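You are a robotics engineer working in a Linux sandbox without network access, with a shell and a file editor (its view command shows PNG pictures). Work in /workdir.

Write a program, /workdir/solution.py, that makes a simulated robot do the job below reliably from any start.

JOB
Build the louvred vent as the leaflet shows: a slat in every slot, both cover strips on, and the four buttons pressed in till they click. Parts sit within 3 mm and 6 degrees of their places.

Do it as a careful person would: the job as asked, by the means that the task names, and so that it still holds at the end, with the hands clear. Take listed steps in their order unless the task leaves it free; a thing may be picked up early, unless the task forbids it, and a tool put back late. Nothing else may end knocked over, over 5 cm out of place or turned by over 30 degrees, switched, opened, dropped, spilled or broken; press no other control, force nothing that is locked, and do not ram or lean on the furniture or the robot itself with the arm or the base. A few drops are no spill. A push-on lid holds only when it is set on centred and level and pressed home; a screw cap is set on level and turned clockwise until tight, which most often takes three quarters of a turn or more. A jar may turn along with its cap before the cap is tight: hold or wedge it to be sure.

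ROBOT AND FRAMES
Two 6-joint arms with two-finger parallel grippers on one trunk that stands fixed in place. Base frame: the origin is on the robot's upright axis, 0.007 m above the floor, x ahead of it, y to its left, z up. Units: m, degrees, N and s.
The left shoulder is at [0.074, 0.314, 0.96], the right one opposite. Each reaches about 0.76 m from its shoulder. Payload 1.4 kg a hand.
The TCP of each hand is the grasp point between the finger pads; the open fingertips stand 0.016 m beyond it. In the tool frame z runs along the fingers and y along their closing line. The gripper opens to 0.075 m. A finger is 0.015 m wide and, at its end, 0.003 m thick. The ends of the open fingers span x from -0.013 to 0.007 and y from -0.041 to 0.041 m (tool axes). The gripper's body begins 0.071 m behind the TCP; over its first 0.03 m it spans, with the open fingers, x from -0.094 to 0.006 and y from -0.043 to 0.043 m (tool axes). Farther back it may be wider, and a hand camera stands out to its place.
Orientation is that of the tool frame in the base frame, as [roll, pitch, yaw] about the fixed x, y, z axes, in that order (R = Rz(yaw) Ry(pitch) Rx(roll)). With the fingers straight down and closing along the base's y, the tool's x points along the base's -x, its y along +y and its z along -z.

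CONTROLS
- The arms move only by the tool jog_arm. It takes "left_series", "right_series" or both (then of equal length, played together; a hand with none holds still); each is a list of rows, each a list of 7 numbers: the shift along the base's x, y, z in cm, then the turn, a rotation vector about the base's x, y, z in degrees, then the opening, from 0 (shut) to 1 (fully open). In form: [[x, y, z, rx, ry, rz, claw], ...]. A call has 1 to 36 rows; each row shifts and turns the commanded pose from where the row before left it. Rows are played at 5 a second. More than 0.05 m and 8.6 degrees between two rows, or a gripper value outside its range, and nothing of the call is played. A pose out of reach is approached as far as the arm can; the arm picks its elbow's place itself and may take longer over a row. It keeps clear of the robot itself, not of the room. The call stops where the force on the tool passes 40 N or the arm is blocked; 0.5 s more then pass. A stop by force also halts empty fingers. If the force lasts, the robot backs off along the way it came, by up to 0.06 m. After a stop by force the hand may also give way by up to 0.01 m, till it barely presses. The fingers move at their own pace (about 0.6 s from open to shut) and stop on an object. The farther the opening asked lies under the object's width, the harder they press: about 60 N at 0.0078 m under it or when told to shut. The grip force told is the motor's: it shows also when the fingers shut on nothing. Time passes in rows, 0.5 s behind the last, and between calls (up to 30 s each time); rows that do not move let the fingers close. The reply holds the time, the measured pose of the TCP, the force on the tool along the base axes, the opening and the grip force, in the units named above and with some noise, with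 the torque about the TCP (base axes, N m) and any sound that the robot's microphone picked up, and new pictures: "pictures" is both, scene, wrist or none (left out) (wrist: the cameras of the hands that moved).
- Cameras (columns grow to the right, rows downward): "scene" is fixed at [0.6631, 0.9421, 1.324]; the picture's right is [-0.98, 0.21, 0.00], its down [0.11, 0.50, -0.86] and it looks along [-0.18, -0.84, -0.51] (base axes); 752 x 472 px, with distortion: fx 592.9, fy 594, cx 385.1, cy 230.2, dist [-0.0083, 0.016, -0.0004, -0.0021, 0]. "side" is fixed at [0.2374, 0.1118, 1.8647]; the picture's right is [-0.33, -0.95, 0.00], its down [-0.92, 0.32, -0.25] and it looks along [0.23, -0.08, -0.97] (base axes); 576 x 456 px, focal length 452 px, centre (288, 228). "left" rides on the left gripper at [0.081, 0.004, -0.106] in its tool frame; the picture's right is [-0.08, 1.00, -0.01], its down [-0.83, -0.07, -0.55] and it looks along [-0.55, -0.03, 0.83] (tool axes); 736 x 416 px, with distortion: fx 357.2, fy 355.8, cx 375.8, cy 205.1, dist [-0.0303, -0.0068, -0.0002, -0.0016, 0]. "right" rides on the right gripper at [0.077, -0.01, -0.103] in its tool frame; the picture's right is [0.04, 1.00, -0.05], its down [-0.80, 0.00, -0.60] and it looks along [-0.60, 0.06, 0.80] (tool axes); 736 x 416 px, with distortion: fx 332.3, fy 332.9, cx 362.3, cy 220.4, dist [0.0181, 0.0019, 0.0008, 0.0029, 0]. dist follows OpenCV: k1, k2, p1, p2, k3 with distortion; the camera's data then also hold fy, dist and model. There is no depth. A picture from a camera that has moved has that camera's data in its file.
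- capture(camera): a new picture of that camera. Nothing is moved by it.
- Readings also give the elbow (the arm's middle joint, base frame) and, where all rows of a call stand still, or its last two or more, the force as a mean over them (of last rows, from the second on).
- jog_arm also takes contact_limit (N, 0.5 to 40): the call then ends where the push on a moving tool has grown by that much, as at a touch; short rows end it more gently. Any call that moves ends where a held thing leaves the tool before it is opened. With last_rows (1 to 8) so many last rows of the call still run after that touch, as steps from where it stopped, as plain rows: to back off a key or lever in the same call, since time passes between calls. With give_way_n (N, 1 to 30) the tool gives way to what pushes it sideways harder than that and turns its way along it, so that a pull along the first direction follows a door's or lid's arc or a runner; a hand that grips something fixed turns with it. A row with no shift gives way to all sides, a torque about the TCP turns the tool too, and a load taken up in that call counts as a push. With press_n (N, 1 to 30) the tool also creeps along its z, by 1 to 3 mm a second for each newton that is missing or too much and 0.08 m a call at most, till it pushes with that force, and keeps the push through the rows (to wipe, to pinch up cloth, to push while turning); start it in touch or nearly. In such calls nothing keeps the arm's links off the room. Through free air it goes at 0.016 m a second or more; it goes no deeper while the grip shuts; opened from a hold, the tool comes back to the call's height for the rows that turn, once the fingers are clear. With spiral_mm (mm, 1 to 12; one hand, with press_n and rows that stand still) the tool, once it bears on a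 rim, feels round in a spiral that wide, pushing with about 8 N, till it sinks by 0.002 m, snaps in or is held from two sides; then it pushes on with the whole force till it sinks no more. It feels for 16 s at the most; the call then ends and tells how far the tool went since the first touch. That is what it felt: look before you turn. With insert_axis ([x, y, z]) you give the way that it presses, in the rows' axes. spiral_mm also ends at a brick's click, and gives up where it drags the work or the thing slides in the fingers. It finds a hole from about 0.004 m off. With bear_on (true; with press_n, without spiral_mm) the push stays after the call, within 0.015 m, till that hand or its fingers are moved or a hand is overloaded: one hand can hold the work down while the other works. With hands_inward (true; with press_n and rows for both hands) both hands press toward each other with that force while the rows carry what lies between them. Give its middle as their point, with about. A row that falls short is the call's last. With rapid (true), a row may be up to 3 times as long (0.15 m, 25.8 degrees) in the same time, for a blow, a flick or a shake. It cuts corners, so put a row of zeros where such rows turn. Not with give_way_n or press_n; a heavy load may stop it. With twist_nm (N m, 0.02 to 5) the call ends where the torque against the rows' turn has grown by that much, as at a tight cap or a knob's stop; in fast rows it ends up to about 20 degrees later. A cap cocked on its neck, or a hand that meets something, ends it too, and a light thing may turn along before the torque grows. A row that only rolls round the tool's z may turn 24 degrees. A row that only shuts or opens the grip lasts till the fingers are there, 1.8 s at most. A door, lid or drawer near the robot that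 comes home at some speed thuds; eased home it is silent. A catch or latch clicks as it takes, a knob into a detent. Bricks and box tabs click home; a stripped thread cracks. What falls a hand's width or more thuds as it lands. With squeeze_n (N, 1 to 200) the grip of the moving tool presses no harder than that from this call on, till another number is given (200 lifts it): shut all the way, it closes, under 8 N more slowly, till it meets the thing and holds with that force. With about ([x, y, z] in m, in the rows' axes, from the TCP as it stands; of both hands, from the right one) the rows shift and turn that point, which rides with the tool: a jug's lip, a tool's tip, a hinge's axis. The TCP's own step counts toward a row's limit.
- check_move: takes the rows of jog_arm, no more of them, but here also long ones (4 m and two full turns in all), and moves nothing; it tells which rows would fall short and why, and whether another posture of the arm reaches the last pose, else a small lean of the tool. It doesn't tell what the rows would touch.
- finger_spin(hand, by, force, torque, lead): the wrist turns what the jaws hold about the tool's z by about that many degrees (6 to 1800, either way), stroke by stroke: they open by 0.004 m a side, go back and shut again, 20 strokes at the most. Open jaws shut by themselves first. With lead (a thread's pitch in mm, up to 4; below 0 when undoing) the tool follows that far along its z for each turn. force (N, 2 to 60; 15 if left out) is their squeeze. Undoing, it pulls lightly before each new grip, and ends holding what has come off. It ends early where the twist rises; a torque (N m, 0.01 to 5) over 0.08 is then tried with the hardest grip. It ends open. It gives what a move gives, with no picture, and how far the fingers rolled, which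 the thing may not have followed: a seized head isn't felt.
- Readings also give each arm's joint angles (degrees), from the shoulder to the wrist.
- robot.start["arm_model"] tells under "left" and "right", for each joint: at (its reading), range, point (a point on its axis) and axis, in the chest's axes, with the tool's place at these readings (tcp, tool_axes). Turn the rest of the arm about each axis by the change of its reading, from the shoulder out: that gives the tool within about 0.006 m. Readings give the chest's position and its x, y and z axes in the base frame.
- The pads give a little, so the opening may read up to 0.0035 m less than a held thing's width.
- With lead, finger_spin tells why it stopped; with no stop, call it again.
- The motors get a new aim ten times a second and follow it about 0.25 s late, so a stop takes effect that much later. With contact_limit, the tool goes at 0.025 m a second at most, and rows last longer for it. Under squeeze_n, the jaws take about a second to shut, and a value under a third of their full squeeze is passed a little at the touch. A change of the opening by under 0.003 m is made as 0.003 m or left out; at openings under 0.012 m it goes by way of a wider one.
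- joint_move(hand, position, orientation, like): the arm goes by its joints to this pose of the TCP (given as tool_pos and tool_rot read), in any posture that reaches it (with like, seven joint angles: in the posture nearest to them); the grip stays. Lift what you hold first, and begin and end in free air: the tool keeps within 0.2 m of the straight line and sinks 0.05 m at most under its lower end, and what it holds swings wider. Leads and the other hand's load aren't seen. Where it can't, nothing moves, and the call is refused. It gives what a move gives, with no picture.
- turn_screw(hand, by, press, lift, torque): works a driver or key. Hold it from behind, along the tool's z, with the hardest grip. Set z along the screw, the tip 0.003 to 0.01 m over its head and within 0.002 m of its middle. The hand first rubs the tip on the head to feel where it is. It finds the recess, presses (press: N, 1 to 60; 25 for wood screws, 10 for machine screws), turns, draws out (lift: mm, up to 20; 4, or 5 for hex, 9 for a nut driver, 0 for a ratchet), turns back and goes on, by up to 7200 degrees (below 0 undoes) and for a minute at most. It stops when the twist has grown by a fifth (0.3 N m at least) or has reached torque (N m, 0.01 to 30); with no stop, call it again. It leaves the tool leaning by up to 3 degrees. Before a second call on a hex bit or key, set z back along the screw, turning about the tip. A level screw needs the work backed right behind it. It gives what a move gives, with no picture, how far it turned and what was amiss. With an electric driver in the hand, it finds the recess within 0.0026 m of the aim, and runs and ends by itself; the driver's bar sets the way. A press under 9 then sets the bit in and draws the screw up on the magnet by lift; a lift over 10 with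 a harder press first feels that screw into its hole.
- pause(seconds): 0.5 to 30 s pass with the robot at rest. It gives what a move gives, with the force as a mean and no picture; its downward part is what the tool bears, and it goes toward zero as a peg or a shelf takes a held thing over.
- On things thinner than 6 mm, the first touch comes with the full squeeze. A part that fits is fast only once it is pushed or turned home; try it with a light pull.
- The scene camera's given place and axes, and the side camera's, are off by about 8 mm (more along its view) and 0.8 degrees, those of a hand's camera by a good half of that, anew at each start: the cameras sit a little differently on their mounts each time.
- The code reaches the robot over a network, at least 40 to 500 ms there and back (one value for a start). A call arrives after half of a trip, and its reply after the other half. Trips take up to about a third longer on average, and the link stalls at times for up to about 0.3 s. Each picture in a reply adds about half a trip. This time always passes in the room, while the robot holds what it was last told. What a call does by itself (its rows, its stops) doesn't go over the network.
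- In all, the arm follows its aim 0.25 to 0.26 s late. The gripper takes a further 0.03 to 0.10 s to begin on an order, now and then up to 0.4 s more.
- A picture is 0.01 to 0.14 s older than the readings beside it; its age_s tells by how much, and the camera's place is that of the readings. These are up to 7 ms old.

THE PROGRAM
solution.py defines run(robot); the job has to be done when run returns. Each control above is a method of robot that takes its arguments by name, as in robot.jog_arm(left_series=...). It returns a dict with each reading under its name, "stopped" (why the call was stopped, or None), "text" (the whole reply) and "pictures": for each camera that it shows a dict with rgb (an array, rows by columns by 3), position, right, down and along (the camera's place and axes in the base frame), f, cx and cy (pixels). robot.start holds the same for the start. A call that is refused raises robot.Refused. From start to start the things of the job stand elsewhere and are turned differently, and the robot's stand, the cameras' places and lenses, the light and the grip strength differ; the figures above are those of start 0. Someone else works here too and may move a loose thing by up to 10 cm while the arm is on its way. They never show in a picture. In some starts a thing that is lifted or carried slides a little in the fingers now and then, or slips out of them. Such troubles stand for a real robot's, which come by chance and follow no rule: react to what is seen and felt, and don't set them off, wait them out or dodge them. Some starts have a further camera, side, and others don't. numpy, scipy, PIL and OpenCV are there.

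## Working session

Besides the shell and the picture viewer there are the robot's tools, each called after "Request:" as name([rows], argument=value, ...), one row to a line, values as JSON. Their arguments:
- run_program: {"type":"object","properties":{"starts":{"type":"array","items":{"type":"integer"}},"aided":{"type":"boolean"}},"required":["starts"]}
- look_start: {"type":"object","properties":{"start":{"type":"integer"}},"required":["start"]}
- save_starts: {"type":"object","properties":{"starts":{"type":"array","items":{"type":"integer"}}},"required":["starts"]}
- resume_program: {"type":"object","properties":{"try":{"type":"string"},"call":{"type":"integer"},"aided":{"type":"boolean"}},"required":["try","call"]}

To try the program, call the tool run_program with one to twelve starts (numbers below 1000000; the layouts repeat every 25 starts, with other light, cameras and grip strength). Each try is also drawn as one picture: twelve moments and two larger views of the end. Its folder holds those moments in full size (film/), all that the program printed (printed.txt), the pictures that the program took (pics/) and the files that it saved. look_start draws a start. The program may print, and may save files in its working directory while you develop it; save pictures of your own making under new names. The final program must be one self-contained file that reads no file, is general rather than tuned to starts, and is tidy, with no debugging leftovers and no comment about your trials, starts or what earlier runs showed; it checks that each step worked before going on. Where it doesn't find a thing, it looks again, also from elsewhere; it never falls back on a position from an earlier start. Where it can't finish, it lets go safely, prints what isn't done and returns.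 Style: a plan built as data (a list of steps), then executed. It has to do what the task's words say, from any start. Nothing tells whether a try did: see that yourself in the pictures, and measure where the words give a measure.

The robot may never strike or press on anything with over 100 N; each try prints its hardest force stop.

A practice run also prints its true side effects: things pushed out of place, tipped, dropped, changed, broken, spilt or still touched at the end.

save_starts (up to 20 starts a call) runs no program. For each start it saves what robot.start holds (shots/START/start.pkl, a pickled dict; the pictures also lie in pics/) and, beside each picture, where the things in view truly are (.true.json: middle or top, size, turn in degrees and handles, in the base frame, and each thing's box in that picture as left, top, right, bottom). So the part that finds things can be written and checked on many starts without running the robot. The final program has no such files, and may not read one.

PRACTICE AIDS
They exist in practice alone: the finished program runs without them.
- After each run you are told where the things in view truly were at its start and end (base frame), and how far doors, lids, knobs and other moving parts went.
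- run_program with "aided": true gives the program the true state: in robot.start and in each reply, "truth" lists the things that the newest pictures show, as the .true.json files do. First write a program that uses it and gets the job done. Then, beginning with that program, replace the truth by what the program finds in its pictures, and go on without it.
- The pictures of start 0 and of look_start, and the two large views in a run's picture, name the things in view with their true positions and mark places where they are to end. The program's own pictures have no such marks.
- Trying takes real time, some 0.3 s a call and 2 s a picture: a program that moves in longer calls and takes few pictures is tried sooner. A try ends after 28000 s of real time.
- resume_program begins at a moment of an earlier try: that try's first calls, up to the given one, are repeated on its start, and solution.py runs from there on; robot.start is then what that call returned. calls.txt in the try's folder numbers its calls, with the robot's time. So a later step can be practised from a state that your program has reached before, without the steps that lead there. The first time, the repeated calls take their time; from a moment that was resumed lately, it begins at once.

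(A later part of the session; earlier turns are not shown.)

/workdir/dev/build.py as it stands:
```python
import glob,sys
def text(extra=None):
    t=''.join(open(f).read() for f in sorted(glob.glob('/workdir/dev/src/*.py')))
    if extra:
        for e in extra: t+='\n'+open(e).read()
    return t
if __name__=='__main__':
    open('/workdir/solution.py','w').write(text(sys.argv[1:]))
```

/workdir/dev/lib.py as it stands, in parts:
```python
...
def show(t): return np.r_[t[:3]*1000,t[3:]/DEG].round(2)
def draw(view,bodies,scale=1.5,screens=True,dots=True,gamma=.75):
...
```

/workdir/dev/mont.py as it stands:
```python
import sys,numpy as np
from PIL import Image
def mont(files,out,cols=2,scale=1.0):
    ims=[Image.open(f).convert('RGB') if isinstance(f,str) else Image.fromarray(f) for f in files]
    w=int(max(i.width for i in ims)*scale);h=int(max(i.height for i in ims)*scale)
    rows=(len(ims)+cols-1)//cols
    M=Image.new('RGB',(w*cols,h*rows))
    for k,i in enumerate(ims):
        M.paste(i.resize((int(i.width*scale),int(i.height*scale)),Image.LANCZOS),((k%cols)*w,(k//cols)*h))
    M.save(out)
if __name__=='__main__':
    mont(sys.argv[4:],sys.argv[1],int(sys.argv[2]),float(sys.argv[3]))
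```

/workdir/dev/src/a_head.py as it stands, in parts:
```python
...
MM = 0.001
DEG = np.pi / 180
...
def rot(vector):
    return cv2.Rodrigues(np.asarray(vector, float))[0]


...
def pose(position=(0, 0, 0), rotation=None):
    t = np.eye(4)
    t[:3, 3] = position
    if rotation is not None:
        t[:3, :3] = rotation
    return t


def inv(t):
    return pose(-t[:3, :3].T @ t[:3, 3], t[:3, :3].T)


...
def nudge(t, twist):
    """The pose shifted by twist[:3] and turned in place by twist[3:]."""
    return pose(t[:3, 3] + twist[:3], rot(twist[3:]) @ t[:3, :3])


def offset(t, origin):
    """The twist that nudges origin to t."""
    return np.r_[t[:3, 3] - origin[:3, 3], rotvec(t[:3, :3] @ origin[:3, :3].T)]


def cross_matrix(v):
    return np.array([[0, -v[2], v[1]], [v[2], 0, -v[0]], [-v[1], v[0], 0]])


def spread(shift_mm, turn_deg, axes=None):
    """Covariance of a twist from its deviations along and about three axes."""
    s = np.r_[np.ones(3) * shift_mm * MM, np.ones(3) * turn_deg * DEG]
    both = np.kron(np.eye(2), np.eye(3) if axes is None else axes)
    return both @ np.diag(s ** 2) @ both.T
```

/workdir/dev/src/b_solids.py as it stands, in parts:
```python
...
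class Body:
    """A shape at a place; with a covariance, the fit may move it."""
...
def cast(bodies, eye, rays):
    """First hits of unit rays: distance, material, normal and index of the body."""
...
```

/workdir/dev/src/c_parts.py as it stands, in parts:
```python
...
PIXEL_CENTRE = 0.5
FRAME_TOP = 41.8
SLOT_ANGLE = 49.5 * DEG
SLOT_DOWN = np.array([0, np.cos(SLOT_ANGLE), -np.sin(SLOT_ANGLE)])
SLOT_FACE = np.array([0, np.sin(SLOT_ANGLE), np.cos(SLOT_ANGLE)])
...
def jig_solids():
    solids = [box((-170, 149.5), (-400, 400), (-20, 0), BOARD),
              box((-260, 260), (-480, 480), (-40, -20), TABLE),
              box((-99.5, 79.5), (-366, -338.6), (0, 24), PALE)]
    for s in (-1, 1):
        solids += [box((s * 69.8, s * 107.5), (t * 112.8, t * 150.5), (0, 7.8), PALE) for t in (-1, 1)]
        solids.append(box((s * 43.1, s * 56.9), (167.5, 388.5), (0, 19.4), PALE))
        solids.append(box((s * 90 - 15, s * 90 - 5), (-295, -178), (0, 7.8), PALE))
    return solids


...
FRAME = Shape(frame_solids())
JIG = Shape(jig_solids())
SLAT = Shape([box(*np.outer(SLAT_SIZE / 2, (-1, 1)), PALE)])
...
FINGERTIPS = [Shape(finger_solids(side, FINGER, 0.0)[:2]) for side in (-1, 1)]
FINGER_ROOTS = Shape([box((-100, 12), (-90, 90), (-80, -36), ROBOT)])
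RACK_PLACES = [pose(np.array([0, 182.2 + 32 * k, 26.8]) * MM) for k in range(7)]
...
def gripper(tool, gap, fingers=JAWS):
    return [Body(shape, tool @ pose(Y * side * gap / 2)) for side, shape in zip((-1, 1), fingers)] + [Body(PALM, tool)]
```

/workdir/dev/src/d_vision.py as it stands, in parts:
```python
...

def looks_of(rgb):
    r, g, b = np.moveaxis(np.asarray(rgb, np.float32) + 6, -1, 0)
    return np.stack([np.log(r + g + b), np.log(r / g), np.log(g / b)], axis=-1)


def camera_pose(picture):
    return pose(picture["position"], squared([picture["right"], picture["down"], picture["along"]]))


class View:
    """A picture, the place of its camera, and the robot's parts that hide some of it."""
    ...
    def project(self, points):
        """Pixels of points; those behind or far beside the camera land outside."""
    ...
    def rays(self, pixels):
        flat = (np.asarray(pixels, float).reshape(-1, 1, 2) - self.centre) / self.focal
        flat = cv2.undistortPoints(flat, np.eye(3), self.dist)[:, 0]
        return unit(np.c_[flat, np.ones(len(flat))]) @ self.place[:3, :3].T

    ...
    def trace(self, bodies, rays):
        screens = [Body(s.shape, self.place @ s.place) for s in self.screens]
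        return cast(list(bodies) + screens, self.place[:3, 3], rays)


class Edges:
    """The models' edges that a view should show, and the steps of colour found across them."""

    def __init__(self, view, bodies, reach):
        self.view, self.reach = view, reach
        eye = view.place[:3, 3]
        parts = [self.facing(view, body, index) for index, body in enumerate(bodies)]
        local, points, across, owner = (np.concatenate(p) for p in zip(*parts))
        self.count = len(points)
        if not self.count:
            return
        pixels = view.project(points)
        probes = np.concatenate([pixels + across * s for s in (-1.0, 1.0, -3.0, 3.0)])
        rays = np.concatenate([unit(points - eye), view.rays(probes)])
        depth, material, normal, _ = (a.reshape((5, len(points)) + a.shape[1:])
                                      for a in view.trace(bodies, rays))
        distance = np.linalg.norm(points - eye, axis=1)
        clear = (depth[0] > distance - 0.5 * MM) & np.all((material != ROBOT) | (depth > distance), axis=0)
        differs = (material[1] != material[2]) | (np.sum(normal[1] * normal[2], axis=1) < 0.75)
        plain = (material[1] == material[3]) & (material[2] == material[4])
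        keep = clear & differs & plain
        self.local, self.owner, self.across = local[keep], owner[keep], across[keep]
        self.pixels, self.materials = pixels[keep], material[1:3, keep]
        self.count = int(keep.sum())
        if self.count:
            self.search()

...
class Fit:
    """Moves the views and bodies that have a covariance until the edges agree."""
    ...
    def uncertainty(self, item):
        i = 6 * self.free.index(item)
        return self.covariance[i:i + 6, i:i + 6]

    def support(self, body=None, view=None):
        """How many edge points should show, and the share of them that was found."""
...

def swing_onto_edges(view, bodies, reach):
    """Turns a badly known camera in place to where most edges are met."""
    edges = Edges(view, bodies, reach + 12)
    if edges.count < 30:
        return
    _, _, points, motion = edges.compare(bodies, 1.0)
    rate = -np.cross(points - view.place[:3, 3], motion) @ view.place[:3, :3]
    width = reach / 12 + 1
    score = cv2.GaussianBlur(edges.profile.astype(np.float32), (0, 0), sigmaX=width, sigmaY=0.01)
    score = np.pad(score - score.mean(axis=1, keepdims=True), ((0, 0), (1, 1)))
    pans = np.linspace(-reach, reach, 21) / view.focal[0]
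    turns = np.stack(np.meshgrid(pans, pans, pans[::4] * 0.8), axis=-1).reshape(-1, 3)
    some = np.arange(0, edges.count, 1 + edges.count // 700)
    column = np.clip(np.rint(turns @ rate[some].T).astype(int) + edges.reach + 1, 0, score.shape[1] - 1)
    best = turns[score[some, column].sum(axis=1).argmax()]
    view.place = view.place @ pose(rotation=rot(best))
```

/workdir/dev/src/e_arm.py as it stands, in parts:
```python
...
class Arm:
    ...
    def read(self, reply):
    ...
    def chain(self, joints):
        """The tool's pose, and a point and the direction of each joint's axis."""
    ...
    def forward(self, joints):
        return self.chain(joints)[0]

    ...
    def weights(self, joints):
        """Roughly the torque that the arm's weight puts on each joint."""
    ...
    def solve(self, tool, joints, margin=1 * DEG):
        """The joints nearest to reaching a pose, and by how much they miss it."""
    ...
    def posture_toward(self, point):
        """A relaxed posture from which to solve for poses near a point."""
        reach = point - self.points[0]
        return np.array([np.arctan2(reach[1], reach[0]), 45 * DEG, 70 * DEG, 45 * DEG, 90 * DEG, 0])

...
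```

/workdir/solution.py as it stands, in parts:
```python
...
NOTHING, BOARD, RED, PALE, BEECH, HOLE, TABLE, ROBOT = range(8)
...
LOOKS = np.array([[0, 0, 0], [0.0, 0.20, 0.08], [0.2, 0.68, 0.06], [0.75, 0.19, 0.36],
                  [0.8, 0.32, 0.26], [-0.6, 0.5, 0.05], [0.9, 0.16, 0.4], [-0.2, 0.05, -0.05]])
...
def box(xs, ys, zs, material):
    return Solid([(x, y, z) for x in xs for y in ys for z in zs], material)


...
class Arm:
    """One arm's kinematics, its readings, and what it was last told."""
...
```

```bash
cd /workdir && cat > /tmp/a4.py <<'E'
exec(open('/workdir/dev/lib.py').read())
s,log=pickle.load(open('runs/008_start5/log.pkl','rb'))
A=Arm('right',s)
for r in log:
    A.read(r);r['q']=A.joints.copy();r['T']=A.reading
for j in range(6):
    R=[r for r in log if r['tag']=='ramp%d'%j]
    q=np.array([r['q'] for r in R])/DEG;lag=np.array([r['aim']-r['q'] for r in R])/DEG
    print(j,'std step',np.diff(q,axis=0).std(0).round(2),'lag mean',lag.mean(0).round(2),'lag std',lag.std(0).round(2))
R=[r for r in log if r['tag']=='ramp5']
print(np.array([(r['q']-R[0]['q'])/DEG for r in R]).T.round(2))
print(np.array([(r['T'][:3,3]-R[0]['T'][:3,3])/MM for r in R]).T.round(1))
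# outcome of fixes: lag after, for joints that were pushed out of the band
X_=[];
for a,b in zip(log,log[1:]):
    if b['tag'] in('fix','go'):
        X_.append(np.r_[(b['aim']-a['q'])/DEG,(b['aim']-b['q'])/DEG,(b['q']-a['q'])/DEG,b['tag']=='go'])
X_=np.array(X_)
for j in range(6):
    o=[]
    for lo,hi in((-99,-1.5),(-1.5,-.6),(-.6,-.35),(-.35,-.1),(-.1,.1),(.1,.35),(.35,.6),(.6,1.5),(1.5,99)):
        m=(X_[:,j]>lo)&(X_[:,j]<=hi)
        o.append('%5.2f/%.2f'%(X_[m,6+j].mean(),X_[m,6+j].std()) if m.sum()>1 else '    -     ')
    print(j,' '.join(o))
E
python3 /tmp/a4.py
```

```text
0 std step [0.11 0.04 0.11 0.1  0.06 0.09] lag mean [-0.01 -0.24 -0.14  0.21  0.19 -0.13] lag std [0.14 0.06 0.19 0.18 0.05 0.08]
1 std step [0.06 0.15 0.14 0.14 0.05 0.07] lag mean [-0.15 -0.11  0.13 -0.04  0.13 -0.11] lag std [0.05 0.39 0.21 0.13 0.04 0.08]
2 std step [0.05 0.06 0.2  0.16 0.05 0.07] lag mean [-0.11 -0.35  0.11 -0.01  0.14 -0.11] lag std [0.03 0.04 0.16 0.13 0.04 0.06]
3 std step [0.1  0.05 0.14 0.24 0.05 0.05] lag mean [-0.14 -0.36  0.21 -0.01  0.13 -0.16] lag std [0.06 0.04 0.11 0.25 0.04 0.04]
4 std step [0.05 0.07 0.11 0.12 0.2  0.1 ] lag mean [-0.11 -0.25 -0.14  0.13  0.01 -0.14] lag std [0.04 0.06 0.13 0.12 0.26 0.11]
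5 std step [0.03 0.03 0.06 0.06 0.06 0.21] lag mean [-0.1  -0.21 -0.   -0.   -0.03 -0.14] lag std [0.03 0.03 0.08 0.06 0.08 0.24]
[[ 0.    0.   -0.07 -0.    0.07  0.02 -0.02 -0.02 -0.02  0.02  0.02 -0.    0.01  0.02  0.02  0.    0.01 -0.06 -0.04 -0.01 -0.02 -0.02 -0.02 -0.01]
 [ 0.    0.   -0.    0.01 -0.05 -0.02 -0.04 -0.03 -0.03  0.01  0.   -0.    0.   -0.05  0.03  0.04  0.06  0.04  0.05  0.03  0.02  0.02  0.08  0.03]
 [ 0.    0.   -0.2  -0.22 -0.15 -0.14 -0.15 -0.14 -0.14 -0.17 -0.18 -0.18 -0.18 -0.11 -0.2  -0.27 -0.3  -0.28 -0.27 -0.23 -0.26 -0.24 -0.28 -0.23]
 [ 0.    0.    0.16  0.18  0.09  0.08  0.07  0.05  0.05  0.07  0.09  0.11  0.1  -0.01  0.08  0.21  0.21  0.16  0.13  0.09  0.14  0.11  0.15  0.09]
 [ 0.    0.   -0.15 -0.17  0.   -0.02 -0.05 -0.05 -0.05 -0.15 -0.15 -0.16 -0.15 -0.12 -0.15 -0.22 -0.21 -0.23 -0.21 -0.21 -0.22 -0.22 -0.28 -0.22]
 [ 0.    0.    0.18  0.14  0.52  0.48  1.01  1.01  1.01  1.09  1.09  1.06  1.07  1.06  1.08  0.63  0.64  0.54  0.57  0.25  0.24  0.24 -0.19 -0.09]]
[[0.  0.  0.4 0.2 0.2 0.3 0.4 0.4 0.4 0.2 0.2 0.2 0.2 0.3 0.3 0.2 0.3 0.6 0.6 0.5 0.5 0.5 0.5 0.5]
 [0.  0.  0.  0.5 0.9 0.6 0.7 0.7 0.7 1.3 1.3 1.1 1.2 1.2 1.3 1.  1.1 0.5 0.7 0.7 0.6 0.6 0.5 0.5]
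 [0.  0.  1.2 1.2 1.3 1.1 1.5 1.4 1.4 1.4 1.5 1.5 1.5 1.6 1.4 1.5 1.5 1.6 1.5 1.3 1.5 1.4 1.1 1.2]]
0 -0.10/0.15     -      -0.14/0.04 -0.14/0.08 -0.03/0.08  0.14/0.09  0.18/0.12     -       0.18/0.07
1 -0.39/0.35 -0.53/0.20 -0.43/0.08     -      -0.00/0.06     -       0.28/0.10  0.29/0.21  0.40/0.28
2 -0.27/0.51 -0.13/0.36 -0.27/0.25     -       0.03/0.18     -       0.21/0.16  0.37/0.40  0.10/0.32
3 -0.06/0.30 -0.26/0.31 -0.26/0.15     -       0.01/0.22     -       0.16/0.26  0.23/0.29  0.30/0.37
4 -0.31/0.12 -0.18/0.12 -0.21/0.08 -0.14/0.09  0.02/0.10  0.13/0.13  0.34/0.14  0.45/0.15  0.29/0.05
5 -0.30/0.16 -0.21/0.29 -0.19/0.16 -0.18/0.11 -0.03/0.09  0.09/0.18  0.22/0.10     -       0.05/0.12
```

```bash
cd /workdir
cat > dev/src/f_hands.py <<'E'


# ---------------------------------------------------------------- calibration
# A hand's errors, in rows of six: joint offsets, sag per N m, backlash, and its camera's twist about the TCP.

TWIST_UNITS = np.repeat([MM, DEG], 3)
USUAL_ERRORS = np.array([[0, 0, 0, 1.3, 0, 0], [0, 0.04, 0.01, 0.35, 0.35, 0],
                         [-0.16, -0.05, -0.02, -0.02, -0.08, -0.06], [0, 0, 0, 0, 0, 0]]) * DEG
ERROR_RANGES = np.vstack([np.array([[1.2, 1, 1, 2.5, 2, 4], [0.001, 0.04, 0.03, 0.3, 0.3, 0.001],
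                                    [0.07, 0.07, 0.07, 0.1, 0.1, 0.1]]) * DEG,
                          np.repeat([0.6, 0.4], 3) * TWIST_UNITS])
JIG_RANGES = np.array([300, 300, 100, 0.6, 0.6, 30]) * TWIST_UNITS
UNMODELLED = spread(0.45, 0.12)


class Hand(Arm):
    """An arm with its camera, the errors of its readings, and the part it holds."""

    def __init__(self, name, start):
        super().__init__(name, start)
        self.errors = USUAL_ERRORS.copy()
        self.mount = self.find_mount(start["pictures"][name])
        self.part, self.grip = None, None
        self.adrift = True

    def find_mount(self, picture):
        """Where the camera sits on the tool, from the fingertips' outline in its picture."""
        told = inv(self.reading) @ camera_pose(picture)
        view = View(picture, told, spread(4, 0.4), [Body(FINGER_ROOTS, inv(told))])
        best_fit([view], gripper(np.eye(4), self.gap, FINGERTIPS)[:2], (20, 10, 4), tries=5)
        return view.place

    def loads(self, joints, play):
        return np.array([np.ones(6), self.weights(joints), play])

    def error_at(self, joints, play):
        return np.sum(self.errors[:3] * self.loads(joints, play), axis=0)

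    def camera_on_tool(self):
        return nudge(np.eye(4), self.errors[3]) @ self.mount


class Calibration:
    """The jig's place and both hands' errors, fitted to all that the cameras have seen."""

    def __init__(self, hands):
        self.hands = hands
        self.jig = np.eye(4)
        self.sightings = []
        self.firmness = 1 / np.r_[JIG_RANGES, np.tile(ERROR_RANGES.ravel(), len(hands))] ** 2
        self.covariance = np.diag(1 / self.firmness)

    def tool(self, hand, joints=None):
        """Where the tool truly is, in the jig's axes."""
        joints = hand.joints if joints is None else joints
        return inv(self.jig) @ hand.forward(joints + hand.error_at(joints, hand.play))

    def joints_for(self, hand, tool, near=None, margin=3 * DEG):
        """The readings at which the tool truly has this pose, or None if it is out of reach."""
        goal = self.jig @ tool
        true, miss = hand.solve(goal, hand.posture_toward(goal[:3, 3]) if near is None else near, margin - 8 * DEG)
        if miss > 1e-4:
            return None
        joints = true - hand.error_at(true, hand.play)
        joints = true - hand.error_at(joints, hand.play)
        inside = [np.all((q > hand.limits[:, 0] + m) & (q < hand.limits[:, 1] - m))
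                  for q, m in ((joints, margin), (true, margin - 3 * DEG))]
        return joints if all(inside) else None

    def camera(self, hand, joints, loads):
        """The camera's pose in the jig's axes, and how it moves with each unknown."""
        tool, points, axes = hand.chain(joints + np.sum(hand.errors[:3] * loads, axis=0))
        camera = tool @ hand.camera_on_tool()

        def swing(origin, turn):
            return np.block([[turn, -cross_matrix(camera[:3, 3] - origin) @ turn], [np.zeros((3, 3)), turn]])

        by_joint = np.c_[np.cross(axes, camera[:3, 3] - points), axes].T
        rates = np.zeros((6, len(self.firmness)))
        first = 6 + 24 * self.hands.index(hand)
        rates[:, :6] = -swing(self.jig[:3, 3], np.eye(3))
        rates[:, first:first + 24] = np.hstack([by_joint * load for load in loads] + [swing(tool[:3, 3], tool[:3, :3])])
        return inv(self.jig) @ camera, np.kron(np.eye(2), self.jig[:3, :3].T) @ rates

    def expect(self, hand):
        """Where the hand's camera should be now, and the covariance of that."""
        camera, rates = self.camera(hand, hand.joints, hand.loads(hand.joints, hand.play))
        return camera, rates @ self.covariance @ rates.T + UNMODELLED

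    def add(self, hand, seen, covariance):
        if not self.sightings:
            self.jig = self.expect(hand)[0] @ inv(seen)
        self.sightings.append((hand, hand.joints, hand.loads(hand.joints, hand.play), seen,
                               np.linalg.inv(covariance + UNMODELLED)))
        for trust in (1e3, 100, 20) if len(self.sightings) < 20 else (60, 20):
            self.refit(trust)

    def refit(self, trust):
        tilt = np.cross(Z, self.jig[:3, 2])
        strain = np.r_[0, 0, 0, tilt, np.ravel([hand.errors - USUAL_ERRORS for hand in self.hands])]
        normal, pull = np.diag(self.firmness), -self.firmness * strain
        for hand, joints, loads, seen, weight in self.sightings:
            camera, rates = self.camera(hand, joints, loads)
            error = offset(seen, camera)
            weight = weight / (1 + error @ weight @ error / trust)
            normal += rates.T @ weight @ rates
            pull += rates.T @ weight @ error
        self.covariance = np.linalg.inv(normal)
        step = self.covariance @ pull
        self.jig = nudge(self.jig, step[:6])
        for hand, change in zip(self.hands, step[6:].reshape(-1, 4, 6)):
            hand.errors += change
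E
python3 - <<'E'
p='/workdir/dev/src/d_vision.py';t=open(p).read()
a=t.index('def swing_onto_edges')
t=t[:a]+'''def best_fit(views, bodies, reaches, tries, plenty=1.0):
    """The best of fits begun from scattered guesses; it stops early at a support of plenty."""
    free = [item for item in views + bodies if item.covariance is not None]
    priors = [item.place for item in free]
    chance, best = np.random.default_rng(0), None
    for attempt in range(tries):
        for item, prior in zip(free, priors):
            item.place = nudge(prior, chance.multivariate_normal(np.zeros(6), item.covariance) * (attempt > 0))
        fit = Fit(views, bodies, reaches, priors)
        merit = np.mean([fit.support(item if item in bodies else None, item if item in views else None)[1]
                         for item in [b for b in bodies if b in free] or views])
        if best is None or merit > best[0]:
            best = merit, fit, [item.place for item in free]
        if merit >= plenty:
            break
    for item, place in zip(free, best[2]):
        item.place = place
    return best[1]


def sample(view, image, points, places):
    """An image's values at the points, for each of many places of them; NaN outside it."""
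    world = np.einsum("pij,nj->pni", places[:, :3, :3], points) + places[:, None, :3, 3]
    pixels = view.project(world).astype(np.float32)
    return cv2.remap(image, pixels, None, cv2.INTER_NEAREST, borderValue=(np.nan,) * 4)


def peaks(places, scores, count, apart):
    """The best places that lie apart from each other."""
    found, scores = [], np.nan_to_num(scores, nan=-9.0)
    marks = np.c_[places[:, :3, 3], 0.1 * places[:, :3, 0]]
    for _ in range(count):
        i = scores.argmax()
        found.append((scores[i], places[i]))
        scores = np.where(np.linalg.norm(marks - marks[i], axis=1) < apart, -9.0, scores)
    return found


def level_places(xs, ys, z, yaws):
    return np.array([pose((x, y, z), turn) for turn in (rot(Z * yaw * DEG) for yaw in yaws) for x in xs for y in ys])


def guess_jig(view):
    """Likely places of the jig: a red frame on a dark board on a light table."""
    def ring(x, y, z, count):
        s = np.linspace(-1, 1, count)
        return [(a * x, b * y, z) for t in s for a, b in ((t, -1), (t, 1), (-1, t), (1, t))]

    frame = ring(84, 128, FRAME_TOP, 12)
    board = [(x, y, 0) for x in (-150, -125, 130) for y in np.linspace(-140, 380, 12)] + ring(20, 50, 0, 3)
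    table = [(x - 10, y, z) for x, y, z in ring(182, 422, -10, 10)]
    wanted = np.repeat(LOOKS[[RED, BOARD, TABLE], :2], [len(frame), len(board), len(table)], axis=0)
    image = looks_of(cv2.GaussianBlur(view.image, (0, 0), 2))[..., :2].copy()
    image[view.expected([])[0] == ROBOT] = np.nan
    places = level_places(np.arange(0.42, 0.7, 0.012), np.arange(-0.3, 0.3, 0.012), 0.75, np.arange(-24, 25, 3))
    seen = sample(view, image, np.array(frame + board + table) * MM, places)
    shown = np.isfinite(seen)
    count = shown.sum(axis=1, keepdims=True) + 1e-6
    a, b = (np.where(shown, v - np.where(shown, v, 0).sum(axis=1, keepdims=True) / count, 0) for v in (seen, wanted))
    match = (a * b).sum(axis=1) / np.sqrt((a * a).sum(axis=1) * (b * b).sum(axis=1) + 1e-6)
    return [place for _, place in peaks(places, match @ [0.4, 0.6] * count[:, 0, 0] ** 0.3, 5, 0.018)]
'''
t=t.replace('''        return cast(list(bodies) + screens, self.place[:3, 3], rays)
''','''        return cast(list(bodies) + screens, self.place[:3, 3], rays)

    def expected(self, bodies, step=4):
        """Pictures of the material, the body and the upward slope that each pixel should show."""
        grid = np.stack(np.meshgrid(*(np.arange(0, n, step) + (step - 1) / 2 for n in self.size)), axis=-1)
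        _, material, normal, owner = self.trace(bodies, self.rays(grid))
        return [np.kron(v.reshape(grid.shape[:2]), np.ones((step, step), int))[:self.size[1], :self.size[0]]
                for v in (material, owner, normal[:, 2])]
''')
open(p,'w').write(t)
E
cat > /tmp/a7.py <<'E'
exec(open('/workdir/dev/lib.py').read())
for st in map(int,sys.argv[1:]):
    s,log=pickle.load(open(f'runs/007_start{st}/log.pkl','rb'))
    t0=time.time()
    H=[Hand(h,s) for h in('left','right')];cal=Calibration(H)
    B=[Body(FRAME),Body(JIG)]+[Body(SLAT,p) for p in RACK_PLACES]
    for r in log:
        for x in H: x.read(r)
        hand=H[r['h']=='right']
        if hand.name not in r['pictures']: continue
        p=r['pictures'][hand.name];scr=gripper(inv(hand.camera_on_tool()),hand.gap)
        cam,cov=cal.expect(hand)
        if not any(x[0] is hand for x in cal.sightings):
            base=cal.jig@cam;G=guess_jig(View(p,base,None,scr));c=[]
            for g in G:
                v=View(p,inv(g)@base,spread(10,2.5),scr);f=best_fit([v],B,(16,9,4),3);c.append((f.support()[1],v,f))
            print(st,hand.name,'guess',[round(x[0],2).item() for x in c],round(time.time()-t0,1))
            _,v,f=max(c,key=lambda x:x[0])
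        else:
            v=View(p,cam,cov,scr);wide=np.sqrt(np.trace(cov[:3,:3]))/MM
            f=best_fit([v],B,(12,7,4) if wide>2.5 else (6,3),6 if wide>2.5 else 1,.6)
            print('   ',round(wide,1),f.support()[0],round(f.support()[1],2),show(offset(v.place,cam)))
        cal.add(hand,v.place,f.uncertainty(v))
    print(show(offset(cal.jig,log[0]['F'])),[(h.errors[0]/DEG).round(1) for h in H],[show(h.errors[3]) for h in H],round(time.time()-t0,1))
E
export OMP_NUM_THREADS=1; python3 /tmp/a7.py 0 2
```

```text
0 left guess [0.38, 0.35, 0.3, 0.29, 0.31] 2.9
    21.7 1089 0.26 [-1.94  1.4   1.27 -1.21  1.39  1.13]
    1.9 1584 0.2 [-0.34 -0.74  0.2   0.13  0.3   0.25]
    1.5 1635 0.18 [-0.08 -0.23  0.46  0.27  0.   -0.25]
    2.1 1316 0.27 [-2.3   5.45 -1.01 -0.96  0.2   0.39]
    1.4 989 0.21 [-0.18  0.36  0.11  0.02 -0.12 -0.12]
    1.2 1845 0.26 [0.31 0.02 0.85 0.05 0.08 0.19]
    1.6 914 0.29 [ 0.17  0.72  0.14 -0.12 -0.12 -0.02]
    1.3 1551 0.19 [ 0.15  0.43  0.33  0.26 -0.09 -0.02]
0 right guess [0.55, 0.55, 0.34, 0.38, 0.27] 6.2
    3.5 782 0.23 [-0.06 -4.95  2.42  0.52  0.13 -1.52]
    2.0 662 0.13 [-0.32  0.22  0.    0.09  0.02 -0.08]
    1.5 414 0.17 [-0.19 -0.18 -0.1  -0.03  0.   -0.02]
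    1.8 930 0.21 [-0.02 -0.27 -0.26  0.06  0.03 -0.1 ]
    1.6 946 0.19 [-0.53  0.06 -0.1   0.01  0.05  0.14]
    1.3 1294 0.17 [ 0.11  0.36 -0.42 -0.08  0.02  0.  ]
    1.4 742 0.16 [-0.31 -0.08 -0.28  0.    0.04 -0.02]
[-12.47 -31.21   0.1    0.44   0.75   3.07] [array([ 5.2,  0.7,  0.7, -1.7,  0.3,  0.6]), array([ -7.1,   0.7,  -1.3,   3.3,  -0.1, -10.4])] [array([ 0.05, -1.4 , -0.41, -0.17, -0.2 ,  0.47]), array([-0.43, -0.19, -0.23, -0.2 ,  0.79, -0.04])] 6.8
2 left guess [0.46, 0.5, 0.42, 0.34, 0.38] 2.6
    11.6 1521 0.51 [ 0.63  0.51  0.65 -0.21  0.06  0.06]
    2.1 1883 0.51 [ 1.15  0.44  0.95  0.14  0.06 -0.01]
    1.6 1818 0.52 [-0.1   0.76 -0.81  0.21 -0.06 -0.09]
    2.1 1206 0.54 [-0.73  0.48  0.64  0.35  0.03 -0.14]
    1.7 991 0.52 [ 0.25  0.48  0.57  0.09 -0.13 -0.  ]
    1.0 1881 0.52 [-0.16  0.3   0.29  0.07 -0.05 -0.03]
    1.4 970 0.26 [ 1.57 -2.34 -2.26  0.15 -0.02 -0.13]
    1.3 1563 0.58 [ 0.53  0.85 -0.71  0.23  0.1   0.27]
2 right guess [0.52, 0.39, 0.38, 0.33, 0.48] 6.1
    3.6 969 0.49 [ 0.76 -1.04  1.09  0.17 -0.23 -0.1 ]
    1.6 1005 0.48 [ 1.34  0.9  -0.48  0.16  0.01  0.08]
    1.6 452 0.49 [ 0.14  0.44  0.22  0.1  -0.08 -0.05]
    1.6 898 0.51 [-0.74 -1.61 -0.64 -0.03  0.2   0.27]
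    1.5 794 0.55 [-1.43 -0.57  0.   -0.03  0.02 -0.07]
    1.6 1067 0.58 [-1.56 -0.67  0.95 -0.38  0.04  0.06]
    1.0 1623 0.57 [ 0.16  0.12  0.87  0.04 -0.09  0.24]
    1.1 859 0.5 [-0.56  0.61  0.53  0.04 -0.01  0.08]
[-16.22   7.81 -10.18   0.03   1.28   0.45] [array([-0.6, -0.2,  0.9,  2.7,  0.9, -0.4]), array([ 0.3,  0. ,  1.1,  1.5, -0.9,  2.8])] [array([-0.26, -0.46, -0.23,  0.13, -0.15,  0.16]), array([-0.42, -0.08, -0.67, -0.01,  0.12,  0.06])] 6.8
```

```bash
cd /workdir && python3 - <<'E'
p='/workdir/dev/src/c_parts.py';t=open(p).read()
t=t.replace('''    solids = [box((-170, 149.5), (-400, 400), (-20, 0), BOARD),
              box((-260, 260), (-480, 480), (-40, -20), TABLE),
''','''    solids = [box((-170, 149.5), (-400, 400), (-0.2, 0), BOARD),
              box((-170, 149.5), (-400, 400), (TABLE_TOP, -0.2), TABLE),
              box((-220, 220), (-460, 460), (-40, TABLE_TOP), TABLE),
''').replace("FRAME_TOP = 41.8\n","FRAME_TOP = 41.8\nTABLE_TOP = -7.0\n")
open(p,'w').write(t)
p='/workdir/dev/src/d_vision.py';t=open(p).read()
t=t.replace('''        keep = clear & differs & plain
''','''        keep = clear & differs & plain
        if reach > BOLD_REACH:
            keep &= (material[1] != material[2]) & ~np.isin(material[1:3], (PALE, BEECH, HOLE)).any(axis=0)
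''').replace('''def looks_of''','''BOLD_REACH = 22     # a wider search heeds only the outlines of frame and board


def looks_of''')
open(p,'w').write(t)
E
cat > /tmp/a8.py <<'E'
exec(open('/workdir/dev/lib.py').read())
ims=[]
for st in (5,0,10,2,7,19):
    s,log=pickle.load(open(f'runs/007_start{st}/log.pkl','rb'))
    B=[Body(FRAME),Body(JIG)]+[Body(SLAT,p) for p in RACK_PLACES]
    for h in('left','right'):
        hand=Hand(h,s);r=[r for r in log if r['h']==h][0];hand.read(r)
        p=r['pictures'][h];scr=gripper(inv(hand.camera_on_tool()),hand.gap)
        base=Calibration([hand]).expect(hand)[0];G=guess_jig(View(p,base,None,scr));c=[]
        for g in G:
            v=View(p,inv(g)@base,spread(15,3),scr);f=best_fit([v],B,(32,24,8,4),1);c.append((f.support()[1],v,f))
        print(st,h,[round(x[0],2).item() for x in c],show(offset(G[0],r['F'])))
        ims.append(draw(max(c,key=lambda x:x[0])[1],B,1))
mont(ims[:4],'/tmp/v.png',2,1)
E
python3 /tmp/a8.py
```

```text
5 left [0.58, 0.58, 0.58, 0.58, 0.58] [-13.    6.2  -3.2   0.    0.    0. ]
5 right [0.65, 0.35, 0.37, 0.65, 0.65] [-25.   -5.8  -3.2   0.    0.    0. ]
0 left [0.58, 0.46, 0.36, 0.58, 0.31] [-20.95  21.27   6.8    0.     0.     8.76]
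0 right [0.62, 0.62, 0.24, 0.62, 0.25] [ 3.05  9.27  6.8   0.    0.   -3.24]
10 left [0.58, 0.58, 0.58, 0.49, 0.58] [-13.09  -2.89   3.8    0.     0.    -1.52]
10 right [0.55, 0.55, 0.33, 0.36, 0.31] [-25.09  -2.89   3.8    0.     0.    -1.52]
2 left [0.56, 0.56, 0.56, 0.56, 0.39] [ 15.69 -18.98  -5.2    0.     0.     0.93]
2 right [0.57, 0.44, 0.57, 0.57, 0.57] [-8.31 17.02 -5.2   0.    0.    3.93]
7 left [0.59, 0.59, 0.59, 0.59, 0.59] [-27.29 -22.33  -0.2    0.     0.    -0.53]
7 right [0.63, 0.63, 0.38, 0.63, 0.63] [-15.29 -22.33  -0.2    0.     0.    -3.53]
19 left [0.56, 0.56, 0.56, 0.56, 0.56] [-54.87 -12.9    7.8    0.     0.    -5.47]
19 right [0.36, 0.65, 0.65, 0.32, 0.35] [-18.87 -48.9    7.8    0.     0.     3.53]
```

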